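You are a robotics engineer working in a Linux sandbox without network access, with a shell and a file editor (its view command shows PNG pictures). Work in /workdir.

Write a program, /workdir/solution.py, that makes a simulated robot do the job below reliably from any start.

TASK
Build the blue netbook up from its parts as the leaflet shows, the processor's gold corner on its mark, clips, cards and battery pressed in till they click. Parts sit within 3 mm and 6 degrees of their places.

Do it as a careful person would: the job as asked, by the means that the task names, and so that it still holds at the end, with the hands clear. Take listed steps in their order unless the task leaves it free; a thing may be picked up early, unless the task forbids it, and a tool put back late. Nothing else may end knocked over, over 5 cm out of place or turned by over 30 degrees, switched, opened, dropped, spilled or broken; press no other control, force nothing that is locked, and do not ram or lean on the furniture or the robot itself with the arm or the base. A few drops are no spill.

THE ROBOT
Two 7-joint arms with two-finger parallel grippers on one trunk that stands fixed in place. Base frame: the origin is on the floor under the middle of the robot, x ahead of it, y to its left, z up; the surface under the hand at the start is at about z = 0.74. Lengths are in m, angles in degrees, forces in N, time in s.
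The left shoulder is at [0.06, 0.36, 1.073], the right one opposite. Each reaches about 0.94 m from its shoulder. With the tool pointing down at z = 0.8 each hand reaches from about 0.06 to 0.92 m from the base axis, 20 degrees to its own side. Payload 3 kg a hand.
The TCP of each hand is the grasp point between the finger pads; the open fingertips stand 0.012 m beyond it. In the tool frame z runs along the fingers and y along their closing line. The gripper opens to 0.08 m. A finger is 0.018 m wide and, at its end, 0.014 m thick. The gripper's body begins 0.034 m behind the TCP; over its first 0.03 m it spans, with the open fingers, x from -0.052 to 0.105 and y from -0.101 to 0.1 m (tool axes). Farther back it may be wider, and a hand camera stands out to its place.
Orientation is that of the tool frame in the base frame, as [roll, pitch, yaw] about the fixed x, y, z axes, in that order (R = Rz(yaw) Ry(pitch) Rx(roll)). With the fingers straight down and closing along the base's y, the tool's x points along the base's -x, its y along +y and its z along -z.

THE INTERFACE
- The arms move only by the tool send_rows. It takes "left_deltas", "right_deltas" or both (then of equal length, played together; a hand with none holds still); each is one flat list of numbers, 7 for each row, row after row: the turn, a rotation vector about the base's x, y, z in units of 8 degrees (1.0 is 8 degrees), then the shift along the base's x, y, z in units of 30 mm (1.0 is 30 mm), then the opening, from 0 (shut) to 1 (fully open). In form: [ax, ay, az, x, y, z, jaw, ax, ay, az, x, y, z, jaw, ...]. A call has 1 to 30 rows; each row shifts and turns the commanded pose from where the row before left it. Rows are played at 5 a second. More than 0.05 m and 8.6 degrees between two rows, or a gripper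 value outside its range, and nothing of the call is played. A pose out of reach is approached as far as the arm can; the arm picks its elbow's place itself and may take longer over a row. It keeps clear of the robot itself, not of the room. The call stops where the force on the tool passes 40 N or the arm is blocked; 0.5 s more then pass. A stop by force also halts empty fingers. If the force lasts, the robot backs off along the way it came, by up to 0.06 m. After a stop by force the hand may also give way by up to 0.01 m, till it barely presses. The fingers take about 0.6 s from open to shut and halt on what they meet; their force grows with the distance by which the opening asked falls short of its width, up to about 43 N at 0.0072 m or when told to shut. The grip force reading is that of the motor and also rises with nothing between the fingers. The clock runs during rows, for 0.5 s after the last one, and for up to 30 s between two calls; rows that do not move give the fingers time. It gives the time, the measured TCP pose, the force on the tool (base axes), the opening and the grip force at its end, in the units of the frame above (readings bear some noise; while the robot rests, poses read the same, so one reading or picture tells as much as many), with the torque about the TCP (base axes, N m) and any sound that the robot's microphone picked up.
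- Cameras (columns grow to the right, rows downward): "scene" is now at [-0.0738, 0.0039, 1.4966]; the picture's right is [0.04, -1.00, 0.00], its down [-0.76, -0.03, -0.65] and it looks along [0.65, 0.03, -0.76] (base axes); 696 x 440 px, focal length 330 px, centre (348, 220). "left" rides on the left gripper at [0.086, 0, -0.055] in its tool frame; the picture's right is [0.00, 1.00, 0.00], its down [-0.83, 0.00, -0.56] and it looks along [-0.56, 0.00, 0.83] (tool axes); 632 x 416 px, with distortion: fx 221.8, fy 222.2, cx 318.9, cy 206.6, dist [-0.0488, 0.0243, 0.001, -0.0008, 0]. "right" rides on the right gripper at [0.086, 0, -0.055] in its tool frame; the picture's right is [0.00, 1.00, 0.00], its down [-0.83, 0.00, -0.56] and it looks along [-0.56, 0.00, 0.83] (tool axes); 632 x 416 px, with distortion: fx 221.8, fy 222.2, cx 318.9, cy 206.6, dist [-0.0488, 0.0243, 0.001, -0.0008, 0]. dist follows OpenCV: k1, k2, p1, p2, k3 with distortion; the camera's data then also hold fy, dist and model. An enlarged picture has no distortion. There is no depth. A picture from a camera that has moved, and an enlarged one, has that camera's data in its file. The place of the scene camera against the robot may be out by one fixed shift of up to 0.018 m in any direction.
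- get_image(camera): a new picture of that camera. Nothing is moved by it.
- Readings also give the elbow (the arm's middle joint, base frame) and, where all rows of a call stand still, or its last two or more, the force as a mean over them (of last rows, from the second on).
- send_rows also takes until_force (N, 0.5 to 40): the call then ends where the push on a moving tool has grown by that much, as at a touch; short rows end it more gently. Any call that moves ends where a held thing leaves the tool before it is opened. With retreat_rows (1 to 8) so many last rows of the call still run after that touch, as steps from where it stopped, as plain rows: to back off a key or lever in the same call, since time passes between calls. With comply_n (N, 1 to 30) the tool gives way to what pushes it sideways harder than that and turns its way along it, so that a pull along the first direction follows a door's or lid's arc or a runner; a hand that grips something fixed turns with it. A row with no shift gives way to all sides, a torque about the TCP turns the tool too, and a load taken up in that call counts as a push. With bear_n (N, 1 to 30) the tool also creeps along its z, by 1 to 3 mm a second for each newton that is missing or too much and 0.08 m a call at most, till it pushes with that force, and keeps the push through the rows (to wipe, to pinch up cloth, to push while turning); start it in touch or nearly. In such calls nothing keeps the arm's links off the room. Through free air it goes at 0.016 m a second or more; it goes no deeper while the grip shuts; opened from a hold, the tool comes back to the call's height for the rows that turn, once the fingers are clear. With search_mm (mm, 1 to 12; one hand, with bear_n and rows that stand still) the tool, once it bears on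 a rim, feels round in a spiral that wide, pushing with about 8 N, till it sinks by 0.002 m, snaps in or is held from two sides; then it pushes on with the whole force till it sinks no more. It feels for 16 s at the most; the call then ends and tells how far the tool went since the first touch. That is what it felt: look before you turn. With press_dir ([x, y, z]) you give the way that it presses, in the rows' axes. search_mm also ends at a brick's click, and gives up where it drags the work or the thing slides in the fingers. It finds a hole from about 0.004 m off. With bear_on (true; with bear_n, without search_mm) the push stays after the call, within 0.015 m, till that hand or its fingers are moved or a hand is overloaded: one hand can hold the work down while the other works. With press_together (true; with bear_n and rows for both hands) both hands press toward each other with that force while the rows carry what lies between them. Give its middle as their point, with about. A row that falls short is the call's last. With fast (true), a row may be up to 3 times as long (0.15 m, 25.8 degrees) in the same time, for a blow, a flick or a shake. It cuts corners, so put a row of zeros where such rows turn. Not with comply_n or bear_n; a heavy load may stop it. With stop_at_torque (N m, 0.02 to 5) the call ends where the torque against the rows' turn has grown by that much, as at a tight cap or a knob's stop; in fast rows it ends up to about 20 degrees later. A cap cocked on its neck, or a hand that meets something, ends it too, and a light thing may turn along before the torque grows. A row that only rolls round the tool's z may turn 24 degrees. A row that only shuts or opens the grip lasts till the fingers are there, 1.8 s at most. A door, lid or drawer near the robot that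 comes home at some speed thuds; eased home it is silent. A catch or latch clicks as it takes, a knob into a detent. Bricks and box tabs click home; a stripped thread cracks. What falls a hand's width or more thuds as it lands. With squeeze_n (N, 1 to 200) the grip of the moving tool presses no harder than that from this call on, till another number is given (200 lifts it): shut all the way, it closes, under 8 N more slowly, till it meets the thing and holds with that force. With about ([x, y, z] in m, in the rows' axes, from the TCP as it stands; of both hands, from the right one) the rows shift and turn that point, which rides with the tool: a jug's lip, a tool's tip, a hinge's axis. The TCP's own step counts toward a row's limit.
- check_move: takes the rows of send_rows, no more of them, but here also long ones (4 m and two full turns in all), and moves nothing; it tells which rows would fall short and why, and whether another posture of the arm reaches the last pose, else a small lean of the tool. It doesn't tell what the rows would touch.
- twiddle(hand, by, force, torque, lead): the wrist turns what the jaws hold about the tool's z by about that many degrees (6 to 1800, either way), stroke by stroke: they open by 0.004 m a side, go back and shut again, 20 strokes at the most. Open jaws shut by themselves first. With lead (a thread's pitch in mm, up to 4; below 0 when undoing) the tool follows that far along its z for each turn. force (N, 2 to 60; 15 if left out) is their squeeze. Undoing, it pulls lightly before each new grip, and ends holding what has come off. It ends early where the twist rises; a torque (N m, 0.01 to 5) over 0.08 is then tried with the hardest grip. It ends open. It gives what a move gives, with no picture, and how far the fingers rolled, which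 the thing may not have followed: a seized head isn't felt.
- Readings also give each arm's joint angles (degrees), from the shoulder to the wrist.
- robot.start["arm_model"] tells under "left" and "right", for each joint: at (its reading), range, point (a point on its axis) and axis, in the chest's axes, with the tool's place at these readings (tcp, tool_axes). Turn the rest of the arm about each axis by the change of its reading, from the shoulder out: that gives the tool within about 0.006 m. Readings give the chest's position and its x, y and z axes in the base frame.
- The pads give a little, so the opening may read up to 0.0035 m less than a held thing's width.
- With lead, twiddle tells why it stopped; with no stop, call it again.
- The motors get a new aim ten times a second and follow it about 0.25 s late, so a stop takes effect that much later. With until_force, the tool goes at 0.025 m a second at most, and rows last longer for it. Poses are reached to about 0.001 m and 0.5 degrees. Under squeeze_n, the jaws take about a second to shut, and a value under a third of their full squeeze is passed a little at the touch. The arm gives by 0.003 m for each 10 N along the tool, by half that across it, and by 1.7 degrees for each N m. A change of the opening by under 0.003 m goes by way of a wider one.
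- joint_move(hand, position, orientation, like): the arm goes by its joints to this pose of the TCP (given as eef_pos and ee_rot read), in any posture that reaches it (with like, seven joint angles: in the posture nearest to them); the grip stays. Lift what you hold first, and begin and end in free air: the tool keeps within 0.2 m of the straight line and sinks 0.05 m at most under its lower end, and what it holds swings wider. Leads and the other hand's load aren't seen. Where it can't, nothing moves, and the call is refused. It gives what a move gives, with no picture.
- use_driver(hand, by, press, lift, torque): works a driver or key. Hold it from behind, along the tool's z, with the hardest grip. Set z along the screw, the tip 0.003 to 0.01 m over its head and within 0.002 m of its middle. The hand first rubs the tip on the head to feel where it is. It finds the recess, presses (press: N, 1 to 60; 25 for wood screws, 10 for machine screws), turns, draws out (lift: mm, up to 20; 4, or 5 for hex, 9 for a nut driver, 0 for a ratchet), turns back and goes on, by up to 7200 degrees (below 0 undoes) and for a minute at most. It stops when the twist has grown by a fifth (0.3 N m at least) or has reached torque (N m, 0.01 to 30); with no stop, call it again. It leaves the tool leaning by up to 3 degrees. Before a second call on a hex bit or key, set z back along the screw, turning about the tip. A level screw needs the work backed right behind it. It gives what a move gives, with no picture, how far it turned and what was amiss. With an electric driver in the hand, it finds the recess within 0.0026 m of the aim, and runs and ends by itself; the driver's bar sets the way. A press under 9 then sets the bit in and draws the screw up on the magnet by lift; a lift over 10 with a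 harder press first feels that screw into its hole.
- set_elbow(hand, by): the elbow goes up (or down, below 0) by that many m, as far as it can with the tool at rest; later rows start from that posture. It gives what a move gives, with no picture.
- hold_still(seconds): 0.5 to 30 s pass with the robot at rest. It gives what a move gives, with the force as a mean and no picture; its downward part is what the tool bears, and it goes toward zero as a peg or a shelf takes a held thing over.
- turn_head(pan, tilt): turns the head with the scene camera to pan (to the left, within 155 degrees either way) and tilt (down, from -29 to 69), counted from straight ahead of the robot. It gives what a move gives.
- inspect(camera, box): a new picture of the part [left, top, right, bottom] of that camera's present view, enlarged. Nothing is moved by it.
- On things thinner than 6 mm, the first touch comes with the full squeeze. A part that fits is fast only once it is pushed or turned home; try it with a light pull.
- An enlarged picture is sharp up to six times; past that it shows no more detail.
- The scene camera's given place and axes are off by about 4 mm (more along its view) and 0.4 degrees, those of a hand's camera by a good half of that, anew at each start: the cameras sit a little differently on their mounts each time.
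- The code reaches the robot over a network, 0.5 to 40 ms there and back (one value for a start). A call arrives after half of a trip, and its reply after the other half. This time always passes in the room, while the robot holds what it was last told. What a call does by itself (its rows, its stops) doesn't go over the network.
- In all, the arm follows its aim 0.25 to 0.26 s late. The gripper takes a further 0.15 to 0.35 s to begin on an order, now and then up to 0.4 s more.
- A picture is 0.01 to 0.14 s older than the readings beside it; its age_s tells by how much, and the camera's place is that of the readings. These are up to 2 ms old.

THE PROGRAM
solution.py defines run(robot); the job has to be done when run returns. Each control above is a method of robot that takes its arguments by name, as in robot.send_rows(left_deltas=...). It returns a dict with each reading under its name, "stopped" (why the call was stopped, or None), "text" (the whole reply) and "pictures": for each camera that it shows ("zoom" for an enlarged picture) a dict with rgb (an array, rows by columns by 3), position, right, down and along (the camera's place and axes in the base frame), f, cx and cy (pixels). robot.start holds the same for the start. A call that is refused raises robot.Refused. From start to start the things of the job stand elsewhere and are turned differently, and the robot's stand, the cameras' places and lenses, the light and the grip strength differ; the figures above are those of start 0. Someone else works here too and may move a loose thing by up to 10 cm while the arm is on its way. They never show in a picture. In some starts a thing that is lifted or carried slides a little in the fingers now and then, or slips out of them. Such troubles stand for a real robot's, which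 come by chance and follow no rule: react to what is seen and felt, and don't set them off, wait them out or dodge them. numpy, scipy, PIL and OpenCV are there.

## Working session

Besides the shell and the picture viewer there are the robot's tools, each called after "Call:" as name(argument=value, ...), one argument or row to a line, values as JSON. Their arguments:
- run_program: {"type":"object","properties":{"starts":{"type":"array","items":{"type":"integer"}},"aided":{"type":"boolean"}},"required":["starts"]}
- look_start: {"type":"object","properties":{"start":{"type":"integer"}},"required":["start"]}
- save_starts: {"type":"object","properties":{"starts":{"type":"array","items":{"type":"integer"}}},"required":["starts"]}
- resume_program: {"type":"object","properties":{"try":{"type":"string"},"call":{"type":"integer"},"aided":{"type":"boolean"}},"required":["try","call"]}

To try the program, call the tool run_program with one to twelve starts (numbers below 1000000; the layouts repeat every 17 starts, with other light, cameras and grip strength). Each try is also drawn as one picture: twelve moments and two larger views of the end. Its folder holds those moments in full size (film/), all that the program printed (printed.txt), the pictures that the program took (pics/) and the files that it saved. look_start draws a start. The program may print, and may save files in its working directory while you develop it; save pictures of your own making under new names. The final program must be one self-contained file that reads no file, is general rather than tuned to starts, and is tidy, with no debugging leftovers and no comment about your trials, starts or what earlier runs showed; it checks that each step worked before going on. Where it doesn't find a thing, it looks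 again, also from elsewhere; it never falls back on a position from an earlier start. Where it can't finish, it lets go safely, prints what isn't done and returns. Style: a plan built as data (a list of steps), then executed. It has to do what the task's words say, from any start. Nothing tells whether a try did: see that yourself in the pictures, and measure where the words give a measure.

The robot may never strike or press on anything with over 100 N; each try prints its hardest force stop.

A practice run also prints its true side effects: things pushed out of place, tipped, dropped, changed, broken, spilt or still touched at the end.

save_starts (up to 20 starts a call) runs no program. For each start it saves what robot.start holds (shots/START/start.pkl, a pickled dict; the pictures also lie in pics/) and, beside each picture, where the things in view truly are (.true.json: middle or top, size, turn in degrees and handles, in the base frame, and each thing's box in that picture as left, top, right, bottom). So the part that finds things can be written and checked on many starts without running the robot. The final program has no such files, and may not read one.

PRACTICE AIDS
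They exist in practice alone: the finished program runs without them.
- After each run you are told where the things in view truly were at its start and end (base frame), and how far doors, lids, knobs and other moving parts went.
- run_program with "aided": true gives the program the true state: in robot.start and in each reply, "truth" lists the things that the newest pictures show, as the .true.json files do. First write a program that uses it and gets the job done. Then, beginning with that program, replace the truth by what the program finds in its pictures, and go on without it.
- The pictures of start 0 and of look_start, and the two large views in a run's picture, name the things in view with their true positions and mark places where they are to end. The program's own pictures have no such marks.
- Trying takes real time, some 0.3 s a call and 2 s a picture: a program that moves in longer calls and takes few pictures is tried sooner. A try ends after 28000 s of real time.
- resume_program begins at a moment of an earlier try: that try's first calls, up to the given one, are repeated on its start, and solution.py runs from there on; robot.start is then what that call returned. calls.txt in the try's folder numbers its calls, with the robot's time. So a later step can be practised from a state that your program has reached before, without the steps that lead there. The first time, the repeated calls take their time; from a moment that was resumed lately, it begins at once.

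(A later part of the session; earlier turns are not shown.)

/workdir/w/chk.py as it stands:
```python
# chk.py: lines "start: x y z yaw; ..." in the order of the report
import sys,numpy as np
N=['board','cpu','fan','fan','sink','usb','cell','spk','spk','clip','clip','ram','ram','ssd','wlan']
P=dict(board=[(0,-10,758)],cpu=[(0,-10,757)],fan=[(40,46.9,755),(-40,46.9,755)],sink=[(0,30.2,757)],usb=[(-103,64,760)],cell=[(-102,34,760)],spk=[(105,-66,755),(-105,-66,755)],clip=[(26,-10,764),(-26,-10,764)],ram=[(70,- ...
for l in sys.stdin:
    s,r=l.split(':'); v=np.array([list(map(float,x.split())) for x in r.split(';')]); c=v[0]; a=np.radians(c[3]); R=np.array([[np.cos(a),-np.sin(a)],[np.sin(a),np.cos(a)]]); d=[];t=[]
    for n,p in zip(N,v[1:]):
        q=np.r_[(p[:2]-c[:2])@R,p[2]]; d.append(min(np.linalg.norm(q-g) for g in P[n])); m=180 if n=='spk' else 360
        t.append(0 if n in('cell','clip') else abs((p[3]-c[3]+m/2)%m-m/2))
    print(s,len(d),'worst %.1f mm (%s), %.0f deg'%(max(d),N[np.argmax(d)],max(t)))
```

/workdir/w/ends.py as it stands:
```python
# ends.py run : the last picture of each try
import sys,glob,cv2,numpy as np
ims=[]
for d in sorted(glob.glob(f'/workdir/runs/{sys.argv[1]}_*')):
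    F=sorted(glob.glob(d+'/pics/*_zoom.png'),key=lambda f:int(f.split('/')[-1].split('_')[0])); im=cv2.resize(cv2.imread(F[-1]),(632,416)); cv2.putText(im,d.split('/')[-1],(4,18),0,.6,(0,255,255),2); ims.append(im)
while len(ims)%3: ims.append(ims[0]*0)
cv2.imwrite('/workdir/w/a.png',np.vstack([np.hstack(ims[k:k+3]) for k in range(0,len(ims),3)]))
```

Call:
run_program(
  starts=[19,40,25,28,82],
)

```text
start 19: the program ran to its end; ended at 1228 s after 910 calls; force stops 0; side effects: none; picture: runs/037_start19/film.png
truly, at the start (base frame, m): blue netbook chassis middle [0.631, 0.058, 0.753], turned -91.0 degrees; green main board middle [0.795, 0.306, 0.758], turned -90.0 degrees; netbook processor middle [0.658, -0.138, 0.753], turned -87.0 degrees; blower fan middle [0.904, 0.335, 0.745], turned -74.0 degrees; blower fan middle [0.725, 0.275, 0.745], turned -84.0 degrees; copper heat sink middle [0.588, 0.31, 0.746], turned 31.0 degrees; purple usb board middle [0.664, -0.254, 0.755], turned -87.0 degrees; yellow clock cell middle [0.661, -0.196, 0.753], turned -87.0 degrees; grey netbook speaker middle [0.792, -0.195, 0.745], turned -79.0 degrees; grey netbook speaker middle [0.803, -0.108, 0.745], turned -20.0 degrees; red retaining clip middle [0.563, -0.311, 0.743], turned -100.0 degrees; red retaining clip middle [0.452, 0.063, 0.743], turned 15.0 degrees; blue memory module middle [0.545, -0.155, 0.753], turned -87.0 degrees; blue memory module middle [0.549, -0.249, 0.753], turned -87.0 degrees; black storage card middle [0.601, -0.149, 0.753], turned -87.0 degrees; red wireless card middle [0.606, -0.239, 0.753], turned -87.0 degrees
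truly, at the end (base frame, m): blue netbook chassis middle [0.633, 0.061, 0.753], turned -91.0 degrees; green main board middle [0.622, 0.061, 0.758], turned -91.0 degrees; netbook processor middle [0.623, 0.061, 0.757], turned -91.0 degrees; blower fan middle [0.679, 0.02, 0.755], turned -91.0 degrees; blower fan middle [0.68, 0.1, 0.755], turned -92.0 degrees; copper heat sink middle [0.662, 0.061, 0.757], turned -91.0 degrees; purple usb board middle [0.698, 0.162, 0.76], turned -91.0 degrees; yellow clock cell middle [0.668, 0.162, 0.76], turned -84.0 degrees; grey netbook speaker middle [0.565, -0.042, 0.755], turned -91.0 degrees; grey netbook speaker middle [0.568, 0.167, 0.755], turned 89.0 degrees; red retaining clip middle [0.622, 0.035, 0.764], turned 63.0 degrees; red retaining clip middle [0.623, 0.087, 0.764], turned 134.0 degrees; blue memory module middle [0.629, 0.131, 0.758], turned -91.0 degrees; blue memory module middle [0.628, -0.009, 0.758], turned -91.0 degrees; black storage card middle [0.697, -0.041, 0.762], turned -91.0 degrees; red wireless card middle [0.666, -0.041, 0.762], turned -91.0 degrees
Setback: the fan can't be got at.
All the parts are in.

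start 40: the program ran to its end; ended at 1133 s after 825 calls; force stops 0; side effects: none; picture: runs/037_start40/film.png
truly, at the start (base frame, m): blue netbook chassis middle [0.553, 0.061, 0.753], turned 1.0 degrees; green main board middle [0.475, -0.111, 0.747], turned 179.0 degrees; netbook processor middle [0.607, -0.196, 0.753], turned -88.0 degrees; blower fan middle [0.676, 0.308, 0.745], turned -111.0 degrees; blower fan middle [0.666, 0.209, 0.745], turned -76.0 degrees; copper heat sink middle [0.501, 0.278, 0.746], turned 80.0 degrees; purple usb board middle [0.61, -0.312, 0.755], turned -88.0 degrees; yellow clock cell middle [0.609, -0.254, 0.753], turned -88.0 degrees; grey netbook speaker middle [0.65, -0.103, 0.745], turned 96.0 degrees; grey netbook speaker middle [0.849, -0.338, 0.745], turned 99.0 degrees; red retaining clip middle [0.43, -0.251, 0.743], turned 12.0 degrees; red retaining clip middle [0.417, -0.165, 0.743], turned 104.0 degrees; blue memory module middle [0.494, -0.21, 0.753], turned -88.0 degrees; blue memory module middle [0.496, -0.304, 0.753], turned -88.0 degrees; black storage card middle [0.551, -0.205, 0.753], turned -88.0 degrees; red wireless card middle [0.553, -0.295, 0.753], turned -88.0 degrees
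truly, at the end (base frame, m): blue netbook chassis middle [0.551, 0.064, 0.753], turned 1.0 degrees; green main board middle [0.551, 0.055, 0.758], turned 1.0 degrees; netbook processor middle [0.551, 0.055, 0.757], turned 2.0 degrees; blower fan middle [0.589, 0.112, 0.755], turned 1.0 degrees; blower fan middle [0.51, 0.11, 0.755], turned 1.0 degrees; copper heat sink middle [0.55, 0.095, 0.757], turned 1.0 degrees; purple usb board middle [0.446, 0.125, 0.76], turned 1.0 degrees; yellow clock cell middle [0.448, 0.095, 0.76], turned 123.0 degrees; grey netbook speaker middle [0.447, -0.005, 0.755], turned 1.0 degrees; grey netbook speaker middle [0.657, 0.001, 0.755], turned -179.0 degrees; red retaining clip middle [0.577, 0.055, 0.764], turned -2.0 degrees; red retaining clip middle [0.525, 0.054, 0.764], turned 45.0 degrees; blue memory module middle [0.481, 0.059, 0.758], turned 1.0 degrees; blue memory module middle [0.621, 0.063, 0.758], turned 1.0 degrees; black storage card middle [0.65, 0.133, 0.762], turned 1.0 degrees; red wireless card middle [0.651, 0.102, 0.762], turned 2.0 degrees
Setback: the USB board slipped out of the fingers.
All the parts are in.

start 25: the program ran to its end; ended at 1450 s after 1041 calls; force stops 0; side effects: none; picture: runs/037_start25/film.png
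truly, at the start (base frame, m): blue netbook chassis middle [0.553, 0.11, 0.753], turned -96.0 degrees; green main board middle [0.748, 0.116, 0.758], turned 78.0 degrees; netbook processor middle [0.687, -0.118, 0.753], turned -86.0 degrees; blower fan middle [0.857, 0.384, 0.745], turned 21.0 degrees; blower fan middle [0.666, 0.346, 0.745], turned -95.0 degrees; copper heat sink middle [0.498, 0.376, 0.749], turned -93.0 degrees; purple usb board middle [0.695, -0.234, 0.755], turned -86.0 degrees; yellow clock cell middle [0.691, -0.176, 0.753], turned -86.0 degrees; grey netbook speaker middle [0.822, -0.192, 0.745], turned -73.0 degrees; grey netbook speaker middle [0.749, -0.005, 0.745], turned 174.0 degrees; red retaining clip middle [0.689, -0.065, 0.743], turned 172.0 degrees; blue memory module middle [0.574, -0.138, 0.753], turned -86.0 degrees; blue memory module middle [0.581, -0.232, 0.753], turned -86.0 degrees; black storage card middle [0.631, -0.131, 0.753], turned -86.0 degrees; red wireless card middle [0.637, -0.22, 0.753], turned -86.0 degrees; slim netbook battery middle [0.759, 0.407, 0.745], turned -84.0 degrees
truly, at the end (base frame, m): blue netbook chassis middle [0.554, 0.112, 0.753], turned -96.0 degrees; green main board middle [0.544, 0.113, 0.758], turned -96.0 degrees; netbook processor middle [0.544, 0.112, 0.757], turned -96.0 degrees; blower fan middle [0.596, 0.067, 0.755], turned -96.0 degrees; blower fan middle [0.605, 0.146, 0.755], turned -96.0 degrees; copper heat sink middle [0.585, 0.109, 0.757], turned -96.0 degrees; purple usb board middle [0.628, 0.207, 0.76], turned -96.0 degrees; yellow clock cell middle [0.598, 0.21, 0.76], turned -61.0 degrees; grey netbook speaker middle [0.478, 0.014, 0.755], turned 85.0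 degrees; grey netbook speaker middle [0.498, 0.223, 0.755], turned 84.0 degrees; red retaining clip middle [0.547, 0.138, 0.764], turned 61.0 degrees; red retaining clip middle [0.542, 0.087, 0.764], turned 162.0 degrees; blue memory module middle [0.557, 0.182, 0.758], turned -96.0 degrees; blue memory module middle [0.543, 0.042, 0.758], turned -96.0 degrees; black storage card middle [0.609, 0.005, 0.762], turned -96.0 degrees; red wireless card middle [0.579, 0.008, 0.762], turned -96.0 degrees
Setback: the fan isn't seen under the hand.
Setback: the fan can't be got at.
Setback: the fan can't be got at.
Setback: the fan can't be got at.
All the parts are in.

start 28: the program ran to its end; ended at 1081 s after 814 calls; force stops 0; side effects: none; picture: runs/037_start28/film.png
truly, at the start (base frame, m): blue netbook chassis middle [0.594, 0.098, 0.753], turned -86.0 degrees; green main board middle [0.756, 0.104, 0.758], turned -95.0 degrees; netbook processor middle [0.635, -0.124, 0.753], turned -86.0 degrees; blower fan middle [0.641, 0.426, 0.745], turned -77.0 degrees; blower fan middle [0.668, 0.3, 0.745], turned -102.0 degrees; copper heat sink middle [0.487, 0.387, 0.746], turned -172.0 degrees; purple usb board middle [0.644, -0.24, 0.755], turned -86.0 degrees; yellow clock cell middle [0.64, -0.182, 0.753], turned -86.0 degrees; grey netbook speaker middle [0.745, -0.136, 0.745], turned -17.0 degrees; grey netbook speaker middle [0.876, -0.209, 0.745], turned 101.0 degrees; red retaining clip middle [0.83, -0.203, 0.743], turned -58.0 degrees; red retaining clip middle [0.75, -0.24, 0.743], turned 97.0 degrees; blue memory module middle [0.522, -0.143, 0.753], turned -86.0 degrees; blue memory module middle [0.53, -0.237, 0.753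], turned -86.0 degrees; black storage card middle [0.579, -0.136, 0.753], turned -86.0 degrees; red wireless card middle [0.586, -0.226, 0.753], turned -86.0 degrees
truly, at the end (base frame, m): blue netbook chassis middle [0.596, 0.103, 0.753], turned -85.0 degrees; green main board middle [0.586, 0.102, 0.758], turned -85.0 degrees; netbook processor middle [0.586, 0.101, 0.757], turned -85.0 degrees; blower fan middle [0.645, 0.067, 0.755], turned -85.0 degrees; blower fan middle [0.639, 0.146, 0.755], turned -86.0 degrees; copper heat sink middle [0.627, 0.105, 0.757], turned -85.0 degrees; purple usb board middle [0.65, 0.21, 0.76], turned -85.0 degrees; yellow clock cell middle [0.62, 0.207, 0.76], turned -94.0 degrees; grey netbook speaker middle [0.52, 0.201, 0.755], turned -85.0 degrees; grey netbook speaker middle [0.539, -0.008, 0.755], turned 95.0 degrees; red retaining clip middle [0.588, 0.076, 0.764], turned 22.0 degrees; red retaining clip middle [0.584, 0.127, 0.764], turned 131.0 degrees; blue memory module middle [0.586, 0.172, 0.758], turned -85.0 degrees; blue memory module middle [0.598, 0.032, 0.758], turned -85.0 degrees; black storage card middle [0.67, 0.008, 0.762], turned -86.0 degrees; red wireless card middle [0.639, 0.005, 0.762], turned -85.0 degrees
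All the parts are in.

start 82: the program ran to its end; ended at 1111 s after 851 calls; force stops 0; side effects: none; picture: runs/037_start82/film.png
truly, at the start (base frame, m): blue netbook chassis middle [0.561, -0.045, 0.753], turned 90.0 degrees; green main board middle [0.742, 0.06, 0.758], turned 95.0 degrees; netbook processor middle [0.612, -0.236, 0.753], turned -89.0 degrees; blower fan middle [0.674, 0.23, 0.745], turned -152.0 degrees; blower fan middle [0.684, 0.148, 0.745], turned -83.0 degrees; copper heat sink middle [0.488, 0.209, 0.75], turned -50.0 degrees; purple usb board middle [0.615, -0.352, 0.755], turned -89.0 degrees; yellow clock cell middle [0.614, -0.294, 0.753], turned -89.0 degrees; grey netbook speaker middle [0.696, -0.26, 0.745], turned -105.0 degrees; grey netbook speaker middle [0.73, -0.358, 0.745], turned -125.0 degrees; red retaining clip middle [0.684, -0.176, 0.743], turned 159.0 degrees; red retaining clip middle [0.534, -0.437, 0.743], turned -171.0 degrees; blue memory module middle [0.499, -0.25, 0.753], turned -89.0 degrees; blue memory module middle [0.501, -0.344, 0.753], turned -89.0 degrees; black storage card middle [0.556, -0.246, 0.753], turned -89.0 degrees; red wireless card middle [0.558, -0.336, 0.753], turned -89.0 degrees
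truly, at the end (base frame, m): blue netbook chassis middle [0.559, -0.049, 0.753], turned 90.0 degrees; green main board middle [0.568, -0.049, 0.758], turned 90.0 degrees; netbook processor middle [0.568, -0.049, 0.757], turned 90.0 degrees; blower fan middle [0.512, -0.009, 0.755], turned 90.0 degrees; blower fan middle [0.511, -0.089, 0.755], turned 90.0 degrees; copper heat sink middle [0.528, -0.049, 0.757], turned 90.0 degrees; purple usb board middle [0.494, -0.151, 0.76], turned 90.0 degrees; yellow clock cell middle [0.524, -0.151, 0.76], turned -71.0 degrees; grey netbook speaker middle [0.624, -0.155, 0.755], turned -90.0 degrees; grey netbook speaker middle [0.625, 0.056, 0.755], turned -90.0 degrees; red retaining clip middle [0.568, -0.075, 0.764], turned -142.0 degrees; red retaining clip middle [0.568, -0.023, 0.764], turned -5.0 degrees; blue memory module middle [0.562, -0.119, 0.758], turned 90.0 degrees; blue memory module middle [0.563, 0.021, 0.758], turned 90.0 degrees; black storage card middle [0.493, 0.052, 0.762], turned 89.0 degrees; red wireless card middle [0.524, 0.052, 0.762], turned 89.0 degrees
Setback: the battery slipped out of the fingers.
All the parts are in.
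```

```bash
cd /workdir && python3 w/chk.py <<'E'
19:633 61 753 -91;622 61 758 -91;623 61 757 -91;679 20 755 -91;680 100 755 -92;662 61 757 -91;698 162 760 -91;668 162 760 0;565 -42 755 -91;568 167 755 89;622 35 764 0;623 87 764 0;629 131 758 -91;628 -9 758 -91;697 -41 762 -91;666 -41 762 -91
40:551 64 753 1;551 55 758 1;551 55 757 2;589 112 755 1;510 110 755 1;550 95 757 1;446 125 760 1;448 95 760 0;447 -5 755 1;657 1 755 -179;577 55 764 0;525 54 764 0;481 59 758 1;621 63 758 1;650 133 762 1;651 102 762 2
25:554 112 753 -96;544 113 758 -96;544 112 757 -96;596 67 755 -96;605 146 755 -96;585 109 757 -96;628 207 760 -96;598 210 760 0;478 14 755 85;498 223 755 84;547 138 764 0;542 87 764 0;557 182 758 -96;543 42 758 -96;609 5 762 -96;579 8 762 -96
28:596 103 753 -85;586 102 758 -85;586 101 757 -85;645 67 755 -85;639 146 755 -86;627 105 757 -85;650 210 760 -85;620 207 760 0;520 201 755 -85;539 -8 755 95;588 76 764 0;584 127 764 0;586 172 758 -85;598 32 758 -85;670 8 762 -86;639 5 762 -85
82:559 -49 753 90;568 -49 758 90;568 -49 757 90;512 -9 755 90;511 -89 755 90;528 -49 757 90;494 -151 760 90;524 -151 760 0;624 -155 755 -90;625 56 755 -90;568 -75 764 0;568 -23 764 0;562 -119 758 90;563 21 758 90;493 52 762 89;524 52 762 89
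E
python3 w/ends.py 037; cat runs/03[457]_*/printed.txt | sed -E 's/the (main board|memory module|USB board|heat sink|[a-z]+) (slipped|isn|wasn|can)/X \2/' | sort | uniq -c; grep -l slipped runs/03[457]_*/printed.txt | wc -l; cmp solution.py runs/037_start19/solution.py && echo same
```

```text
19 15 worst 1.3 mm (sink), 1 deg
40 15 worst 1.8 mm (ram), 1 deg
25 15 worst 1.4 mm (spk), 1 deg
28 15 worst 1.4 mm (usb), 1 deg
82 15 worst 1.4 mm (usb), 1 deg
     17 All the parts are in.
      4 Setback: X can't be got at.
      6 Setback: X isn't seen under the hand.
      2 Setback: X isn't where it was.
     13 Setback: X slipped out of the fingers.
      2 Setback: X wasn't gripped.
8
same
```

View /workdir/w/a.png

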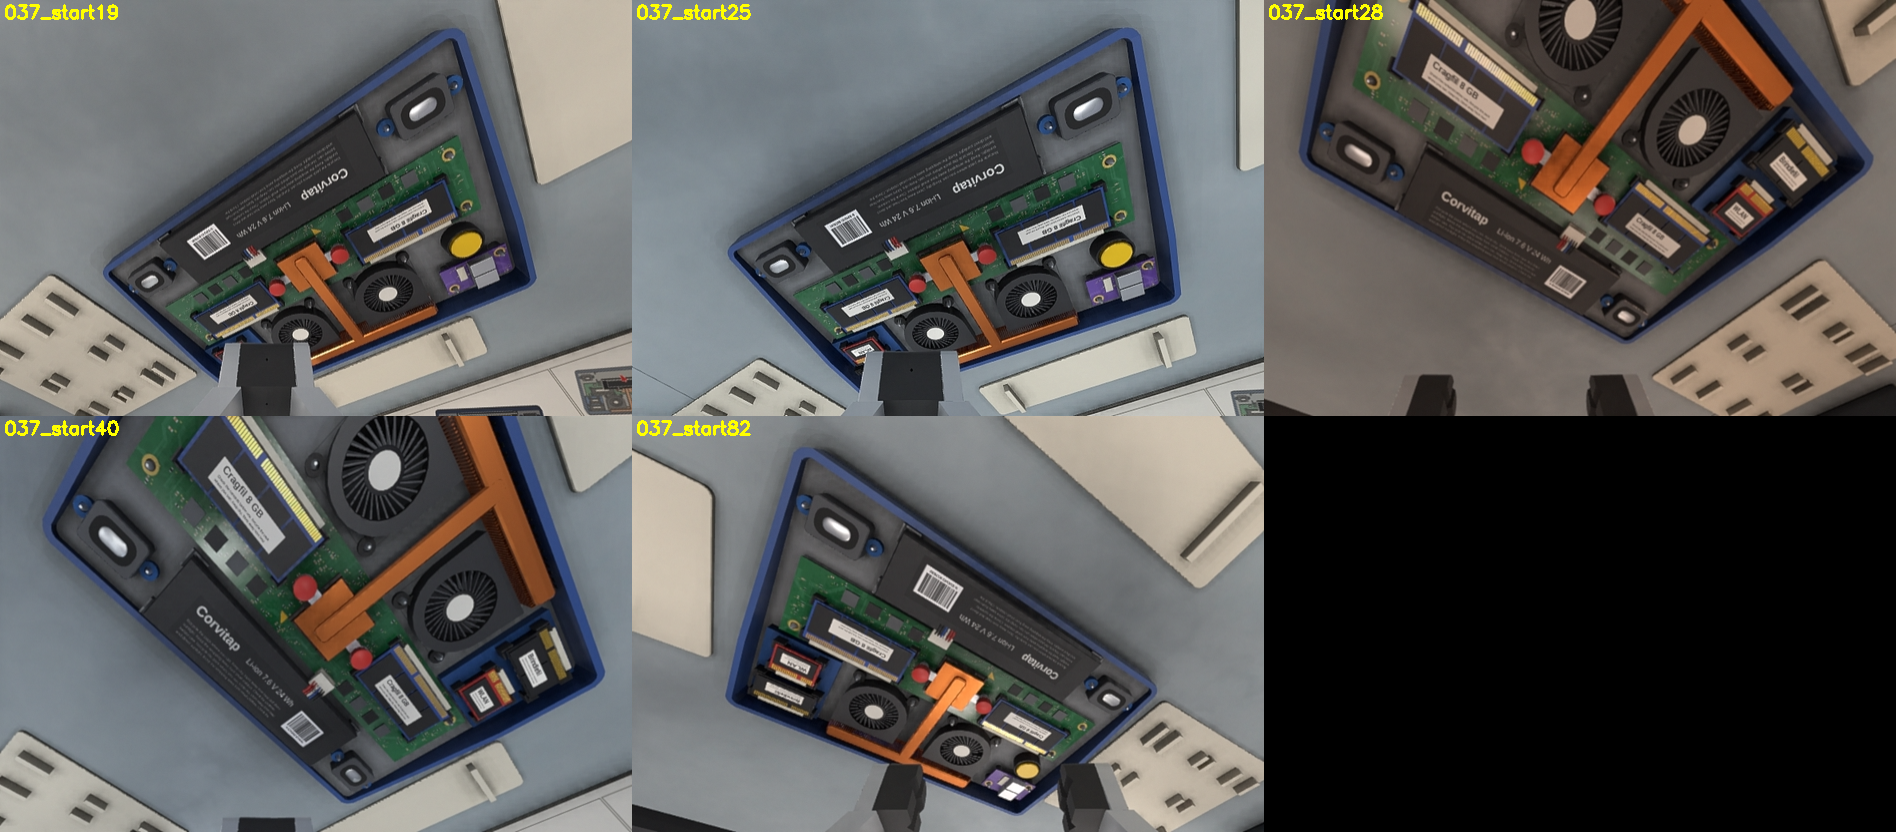

